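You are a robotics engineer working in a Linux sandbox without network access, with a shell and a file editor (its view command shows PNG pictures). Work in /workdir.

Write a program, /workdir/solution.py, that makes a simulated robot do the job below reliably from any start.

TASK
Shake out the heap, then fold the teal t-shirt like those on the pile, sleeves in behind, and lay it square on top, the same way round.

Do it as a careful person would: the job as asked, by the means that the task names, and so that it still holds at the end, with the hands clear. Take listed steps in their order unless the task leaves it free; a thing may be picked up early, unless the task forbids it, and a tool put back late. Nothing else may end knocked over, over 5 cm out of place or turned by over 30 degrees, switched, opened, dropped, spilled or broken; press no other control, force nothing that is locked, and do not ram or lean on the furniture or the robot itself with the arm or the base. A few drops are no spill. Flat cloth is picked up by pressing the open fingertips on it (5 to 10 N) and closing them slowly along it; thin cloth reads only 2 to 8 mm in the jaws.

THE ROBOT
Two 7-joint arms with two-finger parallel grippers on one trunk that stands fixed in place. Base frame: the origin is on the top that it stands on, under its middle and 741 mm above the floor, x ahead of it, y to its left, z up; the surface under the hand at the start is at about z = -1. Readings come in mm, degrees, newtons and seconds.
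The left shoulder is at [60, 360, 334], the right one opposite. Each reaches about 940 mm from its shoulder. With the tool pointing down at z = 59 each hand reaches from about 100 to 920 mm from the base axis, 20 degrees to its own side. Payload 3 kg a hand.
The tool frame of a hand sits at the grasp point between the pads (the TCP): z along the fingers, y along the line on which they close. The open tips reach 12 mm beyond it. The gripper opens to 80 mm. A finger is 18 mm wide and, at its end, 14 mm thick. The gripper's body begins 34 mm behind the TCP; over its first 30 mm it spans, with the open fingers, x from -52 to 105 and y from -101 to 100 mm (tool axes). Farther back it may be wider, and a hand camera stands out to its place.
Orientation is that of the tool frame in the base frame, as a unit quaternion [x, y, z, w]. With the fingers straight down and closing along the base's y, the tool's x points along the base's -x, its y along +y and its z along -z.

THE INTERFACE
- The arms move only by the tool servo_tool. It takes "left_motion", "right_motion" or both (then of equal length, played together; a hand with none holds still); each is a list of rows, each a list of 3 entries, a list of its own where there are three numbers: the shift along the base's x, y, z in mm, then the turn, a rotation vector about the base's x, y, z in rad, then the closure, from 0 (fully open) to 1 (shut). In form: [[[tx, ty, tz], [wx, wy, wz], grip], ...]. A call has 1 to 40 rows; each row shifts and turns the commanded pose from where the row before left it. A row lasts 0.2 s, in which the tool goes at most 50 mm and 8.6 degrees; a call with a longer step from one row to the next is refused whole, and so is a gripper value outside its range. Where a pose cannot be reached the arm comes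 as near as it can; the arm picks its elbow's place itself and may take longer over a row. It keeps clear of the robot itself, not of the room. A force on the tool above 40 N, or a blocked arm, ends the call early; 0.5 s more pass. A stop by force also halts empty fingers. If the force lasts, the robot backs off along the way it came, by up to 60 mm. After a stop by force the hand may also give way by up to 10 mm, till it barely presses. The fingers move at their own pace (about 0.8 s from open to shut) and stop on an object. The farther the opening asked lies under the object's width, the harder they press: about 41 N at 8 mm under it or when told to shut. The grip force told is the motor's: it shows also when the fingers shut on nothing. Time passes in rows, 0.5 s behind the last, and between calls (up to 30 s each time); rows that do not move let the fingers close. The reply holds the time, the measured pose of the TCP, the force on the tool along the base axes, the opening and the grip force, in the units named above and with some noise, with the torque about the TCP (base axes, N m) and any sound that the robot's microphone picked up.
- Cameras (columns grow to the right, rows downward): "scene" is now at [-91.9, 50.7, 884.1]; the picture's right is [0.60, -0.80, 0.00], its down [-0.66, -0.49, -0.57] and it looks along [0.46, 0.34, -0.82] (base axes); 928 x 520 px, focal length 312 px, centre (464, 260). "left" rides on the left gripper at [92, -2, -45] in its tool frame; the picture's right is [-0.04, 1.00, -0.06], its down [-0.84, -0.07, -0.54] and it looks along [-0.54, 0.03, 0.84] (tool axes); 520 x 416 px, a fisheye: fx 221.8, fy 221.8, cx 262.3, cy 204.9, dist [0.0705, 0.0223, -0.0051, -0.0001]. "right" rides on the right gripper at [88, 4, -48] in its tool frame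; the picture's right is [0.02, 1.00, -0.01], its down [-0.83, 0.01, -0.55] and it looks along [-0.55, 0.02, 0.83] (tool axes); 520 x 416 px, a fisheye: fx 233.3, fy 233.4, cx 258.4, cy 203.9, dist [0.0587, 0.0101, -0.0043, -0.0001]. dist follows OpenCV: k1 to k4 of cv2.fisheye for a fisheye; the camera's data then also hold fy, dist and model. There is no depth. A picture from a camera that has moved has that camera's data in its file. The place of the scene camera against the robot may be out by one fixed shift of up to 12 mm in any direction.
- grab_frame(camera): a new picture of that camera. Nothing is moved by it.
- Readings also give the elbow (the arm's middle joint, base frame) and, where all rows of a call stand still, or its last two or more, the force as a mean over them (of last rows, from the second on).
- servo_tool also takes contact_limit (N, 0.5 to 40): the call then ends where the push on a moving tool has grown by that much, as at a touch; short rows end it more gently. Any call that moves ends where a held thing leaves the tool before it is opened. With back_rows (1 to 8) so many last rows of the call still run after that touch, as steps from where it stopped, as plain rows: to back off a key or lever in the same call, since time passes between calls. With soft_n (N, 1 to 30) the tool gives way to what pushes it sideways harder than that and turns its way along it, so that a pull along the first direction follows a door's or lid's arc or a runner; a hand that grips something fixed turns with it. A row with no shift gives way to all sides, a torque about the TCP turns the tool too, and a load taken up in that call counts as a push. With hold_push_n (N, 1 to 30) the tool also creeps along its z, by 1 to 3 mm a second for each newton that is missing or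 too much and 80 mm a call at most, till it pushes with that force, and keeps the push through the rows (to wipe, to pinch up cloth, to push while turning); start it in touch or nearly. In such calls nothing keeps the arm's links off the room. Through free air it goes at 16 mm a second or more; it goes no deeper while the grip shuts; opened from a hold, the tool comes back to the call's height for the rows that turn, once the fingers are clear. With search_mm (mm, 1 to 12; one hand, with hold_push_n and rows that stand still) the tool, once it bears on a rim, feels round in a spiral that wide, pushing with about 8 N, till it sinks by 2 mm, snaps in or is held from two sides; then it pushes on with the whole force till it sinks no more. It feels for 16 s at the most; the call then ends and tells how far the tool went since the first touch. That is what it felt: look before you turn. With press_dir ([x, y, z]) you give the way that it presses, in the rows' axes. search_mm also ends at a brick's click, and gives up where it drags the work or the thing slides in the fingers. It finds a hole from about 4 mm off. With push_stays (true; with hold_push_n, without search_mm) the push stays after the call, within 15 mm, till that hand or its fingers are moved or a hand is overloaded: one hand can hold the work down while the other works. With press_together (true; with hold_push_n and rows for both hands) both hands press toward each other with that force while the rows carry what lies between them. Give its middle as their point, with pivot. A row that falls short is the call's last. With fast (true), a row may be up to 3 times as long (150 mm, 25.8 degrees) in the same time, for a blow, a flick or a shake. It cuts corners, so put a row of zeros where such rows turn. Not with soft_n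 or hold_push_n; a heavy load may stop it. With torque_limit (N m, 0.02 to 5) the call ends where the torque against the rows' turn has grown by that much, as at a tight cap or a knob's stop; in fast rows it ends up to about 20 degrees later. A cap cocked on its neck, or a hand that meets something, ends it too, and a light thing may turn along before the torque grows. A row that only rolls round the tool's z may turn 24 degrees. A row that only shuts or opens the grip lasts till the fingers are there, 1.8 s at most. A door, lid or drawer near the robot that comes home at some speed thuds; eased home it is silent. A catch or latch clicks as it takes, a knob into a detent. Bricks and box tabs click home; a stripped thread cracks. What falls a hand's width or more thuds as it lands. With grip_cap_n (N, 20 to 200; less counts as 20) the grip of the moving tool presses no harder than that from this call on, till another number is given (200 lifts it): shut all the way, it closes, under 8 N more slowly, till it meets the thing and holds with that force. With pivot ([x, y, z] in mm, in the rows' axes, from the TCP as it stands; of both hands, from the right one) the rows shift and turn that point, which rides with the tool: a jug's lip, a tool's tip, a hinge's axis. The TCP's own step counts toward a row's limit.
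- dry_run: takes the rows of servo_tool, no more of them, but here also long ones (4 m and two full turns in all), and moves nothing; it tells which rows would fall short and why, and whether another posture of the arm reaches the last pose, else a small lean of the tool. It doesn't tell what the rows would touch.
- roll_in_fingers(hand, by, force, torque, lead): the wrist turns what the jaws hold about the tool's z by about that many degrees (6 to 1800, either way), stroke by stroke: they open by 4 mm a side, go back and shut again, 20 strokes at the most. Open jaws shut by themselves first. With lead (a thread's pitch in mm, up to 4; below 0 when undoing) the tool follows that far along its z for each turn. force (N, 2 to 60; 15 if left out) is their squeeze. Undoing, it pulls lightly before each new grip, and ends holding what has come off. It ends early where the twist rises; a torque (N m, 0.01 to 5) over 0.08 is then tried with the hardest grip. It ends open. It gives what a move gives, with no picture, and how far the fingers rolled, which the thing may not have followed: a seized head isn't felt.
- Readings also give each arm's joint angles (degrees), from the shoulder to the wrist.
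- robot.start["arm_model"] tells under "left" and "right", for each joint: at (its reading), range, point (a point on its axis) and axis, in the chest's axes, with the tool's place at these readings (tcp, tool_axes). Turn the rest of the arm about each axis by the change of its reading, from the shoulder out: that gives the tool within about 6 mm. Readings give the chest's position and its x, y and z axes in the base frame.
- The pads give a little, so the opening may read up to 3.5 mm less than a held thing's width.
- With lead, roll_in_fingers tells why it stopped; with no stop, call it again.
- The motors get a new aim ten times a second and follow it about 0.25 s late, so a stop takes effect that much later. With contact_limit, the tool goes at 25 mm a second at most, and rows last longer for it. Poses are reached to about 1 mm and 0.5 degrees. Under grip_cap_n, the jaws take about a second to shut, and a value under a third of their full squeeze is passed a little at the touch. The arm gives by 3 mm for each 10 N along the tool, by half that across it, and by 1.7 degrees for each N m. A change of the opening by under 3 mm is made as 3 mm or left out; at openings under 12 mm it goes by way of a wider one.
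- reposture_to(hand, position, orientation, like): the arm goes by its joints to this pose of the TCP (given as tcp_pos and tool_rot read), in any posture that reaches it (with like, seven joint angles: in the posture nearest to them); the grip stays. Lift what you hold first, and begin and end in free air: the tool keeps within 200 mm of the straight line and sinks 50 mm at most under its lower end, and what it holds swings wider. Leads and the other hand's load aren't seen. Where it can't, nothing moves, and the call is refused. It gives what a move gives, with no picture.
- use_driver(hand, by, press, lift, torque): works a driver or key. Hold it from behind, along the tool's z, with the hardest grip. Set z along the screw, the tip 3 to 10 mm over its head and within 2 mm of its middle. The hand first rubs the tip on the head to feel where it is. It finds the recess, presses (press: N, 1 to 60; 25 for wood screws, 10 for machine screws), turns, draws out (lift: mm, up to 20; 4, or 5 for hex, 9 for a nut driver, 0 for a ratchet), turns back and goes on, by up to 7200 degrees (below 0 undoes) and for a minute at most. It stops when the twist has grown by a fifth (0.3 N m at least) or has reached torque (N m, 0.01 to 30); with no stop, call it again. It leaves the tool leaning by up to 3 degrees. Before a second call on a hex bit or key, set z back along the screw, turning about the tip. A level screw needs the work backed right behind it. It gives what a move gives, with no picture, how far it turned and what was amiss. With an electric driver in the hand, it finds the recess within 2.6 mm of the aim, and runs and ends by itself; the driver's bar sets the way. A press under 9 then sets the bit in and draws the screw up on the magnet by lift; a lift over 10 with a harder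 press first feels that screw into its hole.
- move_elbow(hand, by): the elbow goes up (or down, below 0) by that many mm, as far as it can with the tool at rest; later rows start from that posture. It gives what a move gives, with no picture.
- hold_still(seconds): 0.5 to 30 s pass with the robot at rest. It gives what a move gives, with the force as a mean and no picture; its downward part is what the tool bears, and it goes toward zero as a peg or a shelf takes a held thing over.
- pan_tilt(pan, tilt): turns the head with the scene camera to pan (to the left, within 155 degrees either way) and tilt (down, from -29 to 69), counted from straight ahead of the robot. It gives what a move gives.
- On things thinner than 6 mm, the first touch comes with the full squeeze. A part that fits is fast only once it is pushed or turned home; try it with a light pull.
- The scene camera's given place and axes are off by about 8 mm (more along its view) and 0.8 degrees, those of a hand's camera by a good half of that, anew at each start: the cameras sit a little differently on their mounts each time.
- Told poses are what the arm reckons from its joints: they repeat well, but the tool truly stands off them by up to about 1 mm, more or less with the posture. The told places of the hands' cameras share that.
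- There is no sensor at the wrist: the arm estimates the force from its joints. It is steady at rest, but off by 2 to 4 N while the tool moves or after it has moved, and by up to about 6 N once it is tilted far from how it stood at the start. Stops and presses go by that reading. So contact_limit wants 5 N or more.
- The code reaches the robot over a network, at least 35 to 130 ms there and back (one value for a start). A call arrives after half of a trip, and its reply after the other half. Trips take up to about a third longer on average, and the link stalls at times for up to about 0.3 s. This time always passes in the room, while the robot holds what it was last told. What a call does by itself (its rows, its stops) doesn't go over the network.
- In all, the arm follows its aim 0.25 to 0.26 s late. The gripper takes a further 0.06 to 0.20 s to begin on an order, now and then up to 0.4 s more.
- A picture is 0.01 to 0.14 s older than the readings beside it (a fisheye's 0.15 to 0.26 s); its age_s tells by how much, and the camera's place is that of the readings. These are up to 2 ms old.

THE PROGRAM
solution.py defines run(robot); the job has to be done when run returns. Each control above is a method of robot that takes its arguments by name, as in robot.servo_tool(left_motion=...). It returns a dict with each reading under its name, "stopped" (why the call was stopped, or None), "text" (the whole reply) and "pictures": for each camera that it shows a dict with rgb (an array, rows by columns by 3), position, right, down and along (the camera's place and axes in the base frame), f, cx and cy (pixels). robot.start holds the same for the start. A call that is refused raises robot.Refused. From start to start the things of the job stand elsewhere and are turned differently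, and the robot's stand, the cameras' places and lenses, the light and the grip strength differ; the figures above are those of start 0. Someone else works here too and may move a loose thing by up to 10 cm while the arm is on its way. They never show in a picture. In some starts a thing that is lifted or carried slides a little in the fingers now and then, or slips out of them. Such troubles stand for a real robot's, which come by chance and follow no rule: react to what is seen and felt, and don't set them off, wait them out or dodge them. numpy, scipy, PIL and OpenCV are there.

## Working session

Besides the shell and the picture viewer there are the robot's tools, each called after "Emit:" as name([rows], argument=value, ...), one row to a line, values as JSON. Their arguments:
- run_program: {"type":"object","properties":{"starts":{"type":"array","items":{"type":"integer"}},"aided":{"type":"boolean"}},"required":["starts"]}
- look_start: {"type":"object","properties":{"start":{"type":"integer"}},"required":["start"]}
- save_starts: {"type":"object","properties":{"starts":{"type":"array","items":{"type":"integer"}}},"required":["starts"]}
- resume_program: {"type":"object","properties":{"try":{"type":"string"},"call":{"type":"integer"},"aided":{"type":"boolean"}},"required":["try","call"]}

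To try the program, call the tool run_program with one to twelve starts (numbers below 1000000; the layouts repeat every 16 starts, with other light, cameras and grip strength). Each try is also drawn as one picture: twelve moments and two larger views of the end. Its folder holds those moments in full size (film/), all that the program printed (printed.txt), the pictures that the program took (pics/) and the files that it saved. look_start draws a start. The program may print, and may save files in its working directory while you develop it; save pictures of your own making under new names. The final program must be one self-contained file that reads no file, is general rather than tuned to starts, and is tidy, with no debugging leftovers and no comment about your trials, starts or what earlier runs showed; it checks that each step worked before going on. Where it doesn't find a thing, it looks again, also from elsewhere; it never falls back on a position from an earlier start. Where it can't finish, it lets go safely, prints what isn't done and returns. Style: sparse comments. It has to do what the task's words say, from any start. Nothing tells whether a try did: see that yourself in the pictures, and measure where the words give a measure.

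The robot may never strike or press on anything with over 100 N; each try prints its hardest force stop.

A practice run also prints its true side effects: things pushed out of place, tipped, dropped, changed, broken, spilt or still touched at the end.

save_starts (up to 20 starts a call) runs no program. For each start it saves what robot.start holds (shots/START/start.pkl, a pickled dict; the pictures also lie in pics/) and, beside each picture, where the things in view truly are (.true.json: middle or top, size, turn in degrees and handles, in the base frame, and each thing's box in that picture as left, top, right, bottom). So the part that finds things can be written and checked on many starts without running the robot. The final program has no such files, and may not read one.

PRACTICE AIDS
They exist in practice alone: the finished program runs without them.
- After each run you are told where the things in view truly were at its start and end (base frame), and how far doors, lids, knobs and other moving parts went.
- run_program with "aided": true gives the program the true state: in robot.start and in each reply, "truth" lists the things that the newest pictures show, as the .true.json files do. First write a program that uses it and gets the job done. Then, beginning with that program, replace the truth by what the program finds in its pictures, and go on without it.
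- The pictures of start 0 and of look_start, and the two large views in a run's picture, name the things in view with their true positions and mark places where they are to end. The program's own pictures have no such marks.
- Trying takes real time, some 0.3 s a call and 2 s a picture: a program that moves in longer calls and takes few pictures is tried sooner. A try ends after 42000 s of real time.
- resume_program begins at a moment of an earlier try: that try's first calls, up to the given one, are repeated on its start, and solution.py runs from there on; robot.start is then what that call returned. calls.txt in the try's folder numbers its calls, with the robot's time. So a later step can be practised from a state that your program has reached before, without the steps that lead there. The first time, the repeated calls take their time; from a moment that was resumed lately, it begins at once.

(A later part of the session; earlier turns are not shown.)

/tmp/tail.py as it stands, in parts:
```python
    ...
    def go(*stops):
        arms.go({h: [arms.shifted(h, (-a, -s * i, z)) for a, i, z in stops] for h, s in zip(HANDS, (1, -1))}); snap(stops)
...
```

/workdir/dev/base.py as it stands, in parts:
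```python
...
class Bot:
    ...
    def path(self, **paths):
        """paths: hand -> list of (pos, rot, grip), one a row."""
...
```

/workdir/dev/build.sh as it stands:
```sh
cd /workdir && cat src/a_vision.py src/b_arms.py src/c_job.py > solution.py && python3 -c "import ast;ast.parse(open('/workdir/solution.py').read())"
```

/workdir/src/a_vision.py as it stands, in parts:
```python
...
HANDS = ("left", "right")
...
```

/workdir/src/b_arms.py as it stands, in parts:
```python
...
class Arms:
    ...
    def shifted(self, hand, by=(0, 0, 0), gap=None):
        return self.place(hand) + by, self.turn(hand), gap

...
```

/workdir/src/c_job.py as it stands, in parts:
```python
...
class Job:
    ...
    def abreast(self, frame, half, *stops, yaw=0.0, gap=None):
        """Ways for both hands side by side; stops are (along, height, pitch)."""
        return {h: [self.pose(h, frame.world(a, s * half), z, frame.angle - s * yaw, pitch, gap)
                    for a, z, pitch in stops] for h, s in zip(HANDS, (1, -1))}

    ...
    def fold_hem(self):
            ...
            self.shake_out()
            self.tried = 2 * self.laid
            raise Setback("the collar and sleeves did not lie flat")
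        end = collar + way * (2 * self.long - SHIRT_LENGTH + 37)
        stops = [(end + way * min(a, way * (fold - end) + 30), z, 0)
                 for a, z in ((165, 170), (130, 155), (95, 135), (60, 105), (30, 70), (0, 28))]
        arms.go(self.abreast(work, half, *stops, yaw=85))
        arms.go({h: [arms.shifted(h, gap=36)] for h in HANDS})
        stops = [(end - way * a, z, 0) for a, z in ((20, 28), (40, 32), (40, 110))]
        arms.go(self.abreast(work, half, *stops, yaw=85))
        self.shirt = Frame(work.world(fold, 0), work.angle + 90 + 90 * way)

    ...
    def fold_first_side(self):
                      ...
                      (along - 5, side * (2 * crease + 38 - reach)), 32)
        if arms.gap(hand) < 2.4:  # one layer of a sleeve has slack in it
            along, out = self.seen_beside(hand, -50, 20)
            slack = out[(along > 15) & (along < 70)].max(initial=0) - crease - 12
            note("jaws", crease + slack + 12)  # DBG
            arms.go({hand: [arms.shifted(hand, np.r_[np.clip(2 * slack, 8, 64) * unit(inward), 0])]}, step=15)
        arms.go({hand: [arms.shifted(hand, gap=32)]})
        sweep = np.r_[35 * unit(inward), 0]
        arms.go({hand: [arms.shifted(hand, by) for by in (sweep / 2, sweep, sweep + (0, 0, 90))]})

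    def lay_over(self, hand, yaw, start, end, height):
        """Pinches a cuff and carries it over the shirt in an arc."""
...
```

```bash
cd /workdir && cat src/a_vision.py; tail -40 solution.py
```

```text
"""Shake out a teal t-shirt, fold it like those on the pile and lay it on top."""
import re
from contextlib import suppress
from itertools import permutations

import cv2
import numpy as np
from scipy import ndimage
from scipy.spatial.transform import Rotation as Rot
import sys; sys.path.insert(0, "/workdir/dev"); import dbg  # DBG
def note(*a): open("log.txt", "a").write(" ".join(str(np.round(x, 1).tolist()) if isinstance(x, (np.ndarray, float, np.floating)) else str(x) for x in a) + "\n")  # DBG

HANDS = ("left", "right")
SHOULDER = {"left": np.array([60.0, 360.0]), "right": np.array([60.0, -360.0])}
RES = 1.5  # mm to a pixel in plan views
PRINT = 120.0  # diameter of the print on the chest


class Setback(Exception):
    """A step did not work out and may be tried again."""


class Rumpled(Setback):
    """The shirt has to be spread out anew."""


def unit(degrees):
    return np.array([np.cos(np.radians(degrees)), np.sin(np.radians(degrees))])


def heading(v):
    return np.degrees(np.arctan2(v[..., 1], v[..., 0]))


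def wrap(degrees, period=360):
    return (degrees + period / 2) % period - period / 2


def length(v):
    return np.linalg.norm(v, axis=-1)


class Frame:
    """Plane coordinates: along a heading, and to the left of it."""

    def __init__(self, origin, angle):
        self.origin, self.angle = np.array(origin, float), float(angle)
        self.axes = np.array([unit(angle), unit(angle + 90)])

    def world(self, along, across):
        return self.origin + np.stack([along, across], -1) @ self.axes

    def local(self, xy):
        return (xy - self.origin) @ self.axes.T


# ---------------------------------------------------------------- seeing

def project(pic, points):
    d = points - np.array(pic["position"])
    x, y, z = (d @ np.array(pic[k]) for k in ("right", "down", "along"))
    r = np.hypot(x, y) + 1e-9
    t = np.arctan2(r, z)
    if pic.get("model") == "fisheye":
        off = t * (1 + sum(k * t ** (2 * i + 2) for i, k in enumerate(pic["dist"])))
    else:
        off = np.tan(t)
    off = np.where(t < 1.15, off, 20) / r
    return pic["cx"] + pic["f"] * off * x, pic["cy"] + pic.get("fy", pic["f"]) * off * y


def tints(rgb):
    """How strongly green to blue the pixels are, how blue, and which are pink."""
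    r, g, b = cv2.GaussianBlur(rgb.astype(np.float32), (0, 0), 1).transpose(2, 0, 1)
    top = np.maximum(g, b)
    hue = (b - g) / np.maximum(top - r, 4)
    cool = (top - r) / (top + 4) * ((hue > -1.6) & (hue < 0.6))
    return cool, hue, (r > 1.25 * g + 8) & (b > 1.12 * g + 6)


def teal_band(rgb):
    """The shirt is the bluer of the picture's two cool colours; the other is the mat."""
    cool, hue, _ = tints(rgb)
    keep = ndimage.binary_erosion(cool > 0.24, iterations=3) & (rgb[..., 1] > 25)
    if keep.sum() < 500:
        raise Setback("the camera shows neither mat nor shirt")
    order = np.argsort(hue[keep])
    hue, cool = hue[keep][order], cool[keep][order]
    n = np.arange(1, len(hue))
    k = np.argmax(np.cumsum(hue - hue.mean())[:-1] ** 2 / (n * (len(hue) - n))) + 1
    mat, shirt = np.median(hue[:k]), np.median(hue[k:])
    return mat + max(0.58 * (shirt - mat), 0.09), shirt + 0.3, 0.5 * np.median(cool[k:])


def disc(mm):
    n = 2 * int(mm / RES / 2) + 1
    return cv2.getStructuringElement(cv2.MORPH_ELLIPSE, (n, n))


def opened(mask, mm):
    return cv2.morphologyEx(mask.astype(np.uint8), cv2.MORPH_OPEN, disc(mm)) > 0


def closed(mask, mm):
    return cv2.morphologyEx(mask.astype(np.uint8), cv2.MORPH_CLOSE, disc(mm)) > 0


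def blobs(mask, least):
    """Connected parts of at least that many square mm, the largest first."""
    labels, _ = ndimage.label(mask)
    areas = np.bincount(labels.ravel())[1:] * RES ** 2
    return [labels == i + 1 for i in np.argsort(-areas) if areas[i] >= least]


class Plan:
    """A picture laid out on a level plane, with the cloth marked."""

    def __init__(self, pic, z, centre, half):
        steps = np.arange(-half, half, RES)
        self.xy = np.stack(np.meshgrid(steps + centre[0], steps + centre[1], indexing="ij"), -1)
        u, v = project(pic, np.dstack([self.xy, np.full(self.xy.shape[:2], z)]))
        rgb = np.ascontiguousarray(pic["rgb"])
        self.rgb = cv2.remap(rgb, u.astype(np.float32), v.astype(np.float32), cv2.INTER_CUBIC)
        cool, hue, pink = tints(self.rgb)
        low, high, strong = teal_band(rgb)
        self.mat = (cool > 0.15) & (hue <= low)
        self.teal = opened((cool > strong) & (hue > low) & (hue < high), 4)
        self.pink = opened(pink, 10)
        cloth = np.any([self.pink] + blobs(self.teal, 300), 0)
        for patch in blobs(self.pink, 800):
            around = ndimage.distance_transform_edt(~patch) * RES < 60
            cloth |= closed(cloth, 100) & around & ~self.mat
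        parts = blobs(ndimage.binary_fill_holes(closed(cloth, 7)), 6000)
        self.cloths = [p for p in parts if self.teal[p].mean() > 0.35]

    def outline(self, mask):
        """The blob's edge, anticlockwise, with a point at each mm."""
        rings, _ = cv2.findContours(mask.astype(np.uint8), cv2.RETR_EXTERNAL, cv2.CHAIN_APPROX_NONE)
        ring = max(rings, key=len)[:, 0]
        points = ndimage.gaussian_filter1d(self.xy[ring[:, 1], ring[:, 0]], 1.2, axis=0, mode="wrap")
        if cv2.contourArea(points.astype(np.float32), True) < 0:
            points = points[::-1]
        run = np.r_[0, np.cumsum(length(np.diff(points, axis=0)))]
        return np.stack([np.interp(np.arange(run[-1]), run, c) for c in points.T], -1)


def turning(outline, span):
    ahead, behind = np.roll(outline, -span, 0) - outline, outline - np.roll(outline, span, 0)
    return wrap(heading(ahead) - heading(behind)), heading(ahead - behind)


def corners(outline):
    """Convex corners as (place, inward heading, sharpness): cut corners are sharp, folds round."""
    near, _ = turning(outline, 9)
    wide, inward = turning(outline, 22)
    sharp = np.minimum(np.minimum(near - 0.5 * np.maximum(wide - near - 8, 0), wide - 15), 55)
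    both = near + wide
    peaks = (both == ndimage.maximum_filter1d(both, 35, mode="wrap")) & (wide > 28)
    return [(outline[i], inward[i], sharp[i]) for i in np.flatnonzero(peaks)]


def count_in(pairs, pair):
    return sum(all(length(np.array(old) - c).min() < 90 for c in pair) for old in pairs)


def depth_in(outline, points):
    """How far the points lie inside the outline."""
    shape = outline.astype(np.float32)
    return np.array([cv2.pointPolygonTest(shape, tuple(map(float, p)), True) for p in points])


def straight_edge(points, facing, spread):
    """The outward heading and the offset of the line that most points lie on."""
    best = (0, facing, 0.0)
    for angle in np.arange(facing - spread, facing + spread + 0.1, 1.0):
        d = np.sort(points @ unit(angle))
        count = np.searchsorted(d, d + 7) - np.arange(len(d))
        if count.max() > best[0]:
            best = (count.max(), angle, d[count.argmax()] + 3.5)
    on = points[np.abs(points @ unit(best[1]) - best[2]) < 6]
    normal = np.linalg.svd(on - on.mean(0), full_matrices=False)[2][1]
    angle = facing + wrap(heading(normal) - facing, 180)
    return angle, on.mean(0) @ unit(angle)


def find_mat(plan, least=100000):
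    mats = blobs(closed(opened(plan.mat | plan.teal, 10), 20), least)
    return plan.outline(mats[0]) if mats else None


def find_hem(outline):
    """A hem that lies free with the body straight behind it: its corners, anticlockwise, or None."""
    found, best = None, 0.86
    tips = [c[0] for c in corners(outline) if c[2] > 8]
    k = np.linspace(0, 1, 20)
    for a, b in permutations(tips, 2):
        width, frame = length(b - a), Frame(a, heading(b - a))
        along, deep = frame.local(outline).T
        if not 255 < width < 360 or deep.max() < 230:
            continue
        rim = np.vstack([frame.world(width * k, 0 * k), frame.world(8 * k, 155 * k),
                         frame.world(width - 8 * k, 155 * k)])
        off = np.abs(depth_in(outline, rim))
        score = np.mean(off < 30) - off.mean() / 400 - abs(width - 315) / 600
        sides = [along[(np.abs(along - end) < 30) & (np.abs(deep - 22) < 12)] for end in (0, width)]
        edges = [deep[(np.abs(along - end) < 16) & (np.abs(deep) < 30)] for end in (26, width - 26)]
        if score > best and all(map(len, sides + edges)):
            found, best = [frame.world(np.median(s), np.median(e)) for s, e in zip(sides, edges)], score
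    return found


def find_neck(local):
    """The middle of the collar ahead, and whether it lies flat: two points with a notch between."""
    along, across = local.T
    points = np.array([local[np.argmax(np.where(np.abs(across - 52 * s) < 40, along, -np.inf))] for s in (1, -1)])
    tip, middle = points[:, 0].min(), points[:, 1].mean()
    notch, collar = (along[(along > tip - 60) & (np.abs(across - middle) < half)] for half in (12, 62))
    if not len(notch):
        raise Rumpled("the collar was not seen")
    skew, apart = np.abs(points[0] - points[1])
    return np.array([collar.mean(), middle]), skew < 20 and 62 < apart < 118 and notch.mean() < tip - 2


def box_of(outline, angle):
    """A frame at the middle of a folded shirt, its collar ahead, with its length and width."""
    middle = outline.mean(0)
    edges = []
    for turn in (90, 180, 270):
        facing = angle + turn
        side = outline[(outline - middle) @ unit(facing) > 30]
        edges.append(straight_edge(side, facing, 15)[0] - turn)
    frame = Frame(middle, np.mean(edges))
    along, across = frame.local(outline).T
    left, right = (np.median(across[(np.abs(along) < 60) & (across * s > 0)]) for s in (1, -1))
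    fold = np.median(along[(np.abs(across) < 55) & (along < 0)])
    collar = np.mean(along[(np.abs(across) < 62) & (along > 0)])
    return Frame(frame.world((fold + collar) / 2, (left + right) / 2), frame.angle), collar - fold, left - right


def find_pile(plan):
    """The square teal thing with a whole print; the collar is at the end away from the print."""
    for mask in plan.cloths:
        outline = plan.outline(mask)
        middle, sides, angle = cv2.minAreaRect(outline.astype(np.float32))
        if not 130 < min(sides) <= max(sides) < 300 or mask.sum() * RES ** 2 < 0.82 * np.prod(sides):
            continue
        if (plan.pink & mask).sum() * RES ** 2 < 1500:
            continue
        away = heading(middle - plan.xy[opened(mask & ~plan.teal, 20)].mean(0))
        angle += 90 * (sides[1] > sides[0])
        return box_of(outline, away + wrap(angle - away, 180))
    return None


def find_print(plan):
    """The middle of the round print that shows the most of itself, and how much that is."""
    art = opened(np.any(plan.cloths, 0) & ~plan.teal, 12).astype(np.float32)
    inner, outer = (cv2.filter2D(art - plan.teal, -1, disc(d).astype(np.float32)) for d in (PRINT, PRINT + 24))
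    middle = plan.xy.reshape(-1, 2)[np.argmax(2 * inner - outer)]
    return middle, art[length(plan.xy - middle) < PRINT / 2].mean()


def level_of(pics, xy, heights):
    """The height at which two pictures agree best about the points."""
    greys = [pic["rgb"].astype(np.float32).mean(2) for pic in pics]
    details = [np.tanh(cv2.GaussianBlur(g, (0, 0), 1) - cv2.GaussianBlur(g, (0, 0), 3)) for g in greys]

    def agreement(z):
        points = np.c_[xy, np.full(len(xy), z)]
        return np.corrcoef([ndimage.map_coordinates(detail, project(pic, points)[::-1], order=1)
                            for detail, pic in zip(details, pics)])[0, 1]
    return max(heights, key=agreement)
        along, out, shown, overhang = self.inspect()
        if max(abs(along), abs(out)) > 30 or overhang > 35 or shown < 0.7:
            if dbg.var("redo", 0) == 0: return note("BAD")  # DBG
            raise Rumpled("the shirt does not lie square on the pile")


def run(robot):
    job = Job(robot)
    steps = [(job.survey, "finding the mat"), (job.measure_pile, "finding the pile"),
             (job.fold_hem, "shaking out and halving the shirt"), (job.fold_first_side, "folding the first side"),
             (job.fold_second_side, "folding the second side"), (job.stack, "laying it on the pile"),
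             (job.square_up, "squaring it"), (job.smooth, "smoothing it")]
    at, failed = 0, []
    while at < len(steps) and len(failed) < dbg.var("setbacks", 10):
        try:
            steps[at][0]()
            at += 1
            if dbg.var("stop", 9) == at: return  # DBG
        except (Setback, robot.Refused) as trouble:
            note("SETBACK", trouble, __import__("traceback").format_exc())  # DBG
            print(f"Setback in {steps[at][1]}: {trouble}")
            job.let_go()
            failed.append(at)
            if isinstance(trouble, Rumpled) or failed[-3:] == [at] * 3:
                at = min(at, 2)
    if at < len(steps):
        print("Not done:", ", ".join(name for _, name in steps[at:]))
    else:
        print("The shirt lies folded on the pile.")

def run(robot):
    j = Job(robot); arms = j.arms
    def snap(tag):
        note(tag, arms.place("left"), arms.place("right")); dbg.truth(arms.state)
    robot.grab_frame(camera="left"); robot.grab_frame(camera="right"); snap("start"); note(arms.gap("left"), arms.gap("right"))
    arms.go({h: [arms.shifted(h, gap=36)] for h in HANDS}); snap("open")
    def go(*stops):
        arms.go({h: [arms.shifted(h, (-a, -s * i, z)) for a, i, z in stops] for h, s in zip(HANDS, (1, -1))}); snap(stops)
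    go((20, 0, 0), (40, 0, 4), (40, 25, 12), (40, 25, 82))
    arms.picture("left"); robot.grab_frame(camera="right")
```

```bash
cd /workdir && cp -r src src_083 && python3 - <<'E'
import sys; sys.path.insert(0,'dev'); from rep import *
rep('c','''        stops = [(end - way * a, z, 0) for a, z in ((20, 28), (40, 32), (40, 110))]
        arms.go(self.abreast(work, half, *stops, yaw=85))
''','''        # The hands close in before they rise, or the hem would stay stretched over the fingers.
        legs = [self.abreast(work, half - inward, (end - way * a, z, 0), yaw=85)
                for a, inward, z in ((20, 0, 28), (40, 0, 32), (40, 25, 40), (40, 25, 110))]
        arms.go({h: [leg[h][0] for leg in legs] for h in HANDS})
        arms.go({h: [arms.shifted(h, gap=80)] for h in HANDS})
''')
rep('c','''        arms.go({hand: [arms.shifted(hand, by) for by in (sweep / 2, sweep, sweep + (0, 0, 90))]})
''','''        arms.go({hand: [arms.shifted(hand, by) for by in (sweep / 2, sweep, sweep + (0, 0, 90))]})
        arms.go({hand: [arms.shifted(hand, gap=80)]})
''')
E
bash dev/build.sh; cat dev/st.py; cat dev/r.py; cat dev/dbg.py; ls runs 2>/dev/null | tail -5; ls
```

```text
# st.py RUNS : final statistics from truth
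import sys,glob,re,numpy as np
rows=[]
for d in sorted([x for r in sys.argv[1].split(',') for x in glob.glob(f'/workdir/runs/{r}*')],key=lambda d:int(re.search(r'start(\d+)',d)[1])):
    L=open(d+'/log.txt').read().splitlines()
    P=[l for l in L if l.startswith('print')]
    if not P: continue
    t=[l for l in L if l.startswith('   truth')][-1]
    c=np.array(re.findall(r'\((-?\d+),(-?\d+),(-?\d+)\)',t),float)
    k=c[:4]; o=k[k[:,1]>0]; i=k[k[:,1]<0]; f=k[k[:,0]<0]; n=k[k[:,0]>0]
    pt=float([l for l in L if l.startswith('pile ')][-1].split()[-1]); tab=float([l for l in L if l.startswith('survey')][-1].split()[1])
    c1=float([l for l in L if l.startswith('crease')][-1].split()[1]); pk=float([l for l in L if l.startswith('packet')][-1].split()[-1])
    mid=(o[:,1].mean()+i[:,1].mean())/2
    rows.append([int(d.split('start')[1]),c1,pk,float(P[0].split()[2]),o[:,1].mean()-i[:,1].mean(),np.ptp(k[:,1]),o[:,1].max(),i[:,1].min(),f[:,0].min(),c[8,0],c[8,1],c[8,1]-mid,np.degrees(np.arctan2(n[:,1].mean()-f[:,1].mean(),200)),float(t.split('top')[1].split()[0])-pt-tab,float(P[-1].split()[4])])
print('start    c1    pk first  wmean  wmax outer inner  fold neckx necky  nrel  turn thick shown')
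R=np.array(rows)
for r in (list(R) if len(sys.argv)>2 else [])+[R.mean(0),R.std(0),R.min(0),R.max(0)]: print(' '.join('%5.0f'%x for x in r))
# r.py RUN : compact results
import sys,glob,re
for d in sorted([x for r in sys.argv[1].split(',') for x in glob.glob(f'/workdir/runs/{r}*')],key=lambda d:int(re.search(r'start(\d+)',d)[1])):
    L=open(d+'/log.txt').read().splitlines()
    var={l.split()[1]:''.join(l.split()[2:]) for l in L if l.startswith('VAR') and 'setbacks' not in l}
    print('==',d.split('start')[1],' '.join(f'{k}={v}' for k,v in var.items()))
    t='';s=''
    for l in L:
        if l.startswith('   truth'): t=l
        elif l.startswith('SETBACK') or l.startswith('BAD'): s+=' !!'+l.split('Traceback')[0][:90]
        elif l.startswith('check'): s+=' chk'+'/'.join(x.split('.')[0] for x in l.split()[1:])
        elif l.startswith('collar'): s+=' slv'+re.sub(r'\.\d| ','',l[l.rindex('['):])+('N' if 'None' in l else '')
        elif l.startswith('halved'): s+=' neck'+re.sub(r'\.\d| ','',l.split('neck')[-1].split(']')[0])+']'
        elif l.startswith('crease'): s+=' c1='+re.sub(r'\.\d| ','',l[7:])
        elif l.startswith('jaws') or l.startswith('taut'): s+=' '+l.split('.')[0].replace(' ','')
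        elif l.startswith('packet'): s+=' pk'+'x'.join(x.split('.')[0] for x in l.split()[-2:])
        elif l.startswith('print'):
            c=re.findall(r'\((-?\d+),(-?\d+),(-?\d+)\)',t)
            s+='\n    '+re.sub(r'\.\d','',l)
            if len(c)==9: s+=' | '+''.join('(%s,%s)'%x[:2] for x in c[:4])+' top'+t.split('top')[1].split('own')[0]+'tip(%s,%s)'%c[6][:2]+' neck(%s,%s)'%c[8][:2]
    print('  ',s)
import os, re, sys, time, json, pickle
import numpy as np, cv2
T0 = time.time(); N = [0]; FRAME = [np.zeros(2), 0.0]; LAST = [None]
START = int((re.search(r"start(\d+)", os.getcwd()) or [0, 0])[1])
def log(*a): open("log.txt", "a").write(" ".join(map(str, a)) + "\n")
def var(name, default):
    v = json.load(open("/workdir/dev/vars.json")).get(name)
    if v is None: return default
    v = v.get(str(START), default) if isinstance(v, dict) else v[START % len(v)]
    log("VAR", name, v); return v
def fmt(t):
    c, a = FRAME[0], np.radians(FRAME[1])
    M = np.array([[np.cos(a), np.sin(a)], [-np.sin(a), np.cos(a)]])
    f = lambda p: "(%d,%d,%d)" % (*(M @ (np.array(p[:2]) - c)), p[2])
    s = "corners " + "".join(map(f, t["corners"])) + " top %d" % t["top_z"]
    return s + (" own " + "".join(map(f, t["own_corners"])) + " neck " + f(t["neck"]) + " open %.2f" % t["lies_open"] if "neck" in t else "")
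def truth(rep):
    for t in rep.get("truth") or []:
        if t["name"] == "teal t-shirt": log("   truth", fmt(t)); LAST[0] = t
        elif "folded" in t["name"]: log("   piletruth", fmt(t))
def moved(arms, ways, stopped):
    s = arms.state; f = sys._getframe(2)
    log("  .%s<%s t=%.0f/%d" % (f.f_code.co_name, f.f_back.f_code.co_name, s["t"], time.time() - T0),
        *["%s%s g%.1f f%s q%s" % (h[0], np.round(s[h + "_tcp_pos"]).astype(int).tolist(), s[h + "_finger_gap"], np.round(s[h + "_contact_force"]).astype(int).tolist(), np.round(s[h + "_joint angles"]).astype(int).tolist()) for h in ways], "STOP " + stopped[:90] if stopped else "")
def show(tag, pl, marks=()):
    im = pl.rgb[::-1, ::-1].copy()
    P = lambda p: tuple(int(v) for v in ((pl.xy[-1, -1] - np.array(p[:2])) / 1.5 + .5)[::-1])
    for c in pl.cloths:
        for p in pl.outline(c)[::6]: cv2.circle(im, P(p), 0, (255, 255, 0), -1)
    for m in marks: cv2.circle(im, P(m), 3, (255, 0, 0), 1)
    if tag in ("shirt", "halved", "packet", "side") and pl.cloths:
        c = P(min((pl.xy[m].mean(0) for m in pl.cloths), key=lambda m: np.linalg.norm(m - (400, 100)))); im = cv2.getRectSubPix(im, (400, 400) if tag != "packet" else (220, 220), c)
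    N[0] += 1; cv2.imwrite("dbg_%02d_%s.png" % (N[0], tag), im[..., ::-1])
def pile(tag, job, pl):
    g = np.arange(150, -150, -.75); T, S = np.meshgrid(g, g, indexing="ij")
    ij = ((job.pile.world(T, S) - pl.xy[0, 0]) / 1.5).astype(np.float32)
    im = cv2.remap(pl.rgb, ij[..., 1], ij[..., 0], cv2.INTER_CUBIC)
    q = lambda s, t: (int((150 - s) / .75), int((150 - t) / .75))
    cv2.rectangle(im, q(job.wide / 2, job.long / 2), q(-job.wide / 2, -job.long / 2), (255, 255, 0), 1)
    N[0] += 1; cv2.imwrite("dbg_%02d_%s.png" % (N[0], tag), im[..., ::-1])
def keep(tag, *a):
    N[0] += 1; pickle.dump(a, open("keep_%02d_%s.pkl" % (N[0], tag), "wb"))
083_start175
084_start161
085_start163
086_start161
087_start161
dev
pics
runs
shots
solution.py
src
src_061
src_065
src_066
src_077
src_079
src_083
start0
```

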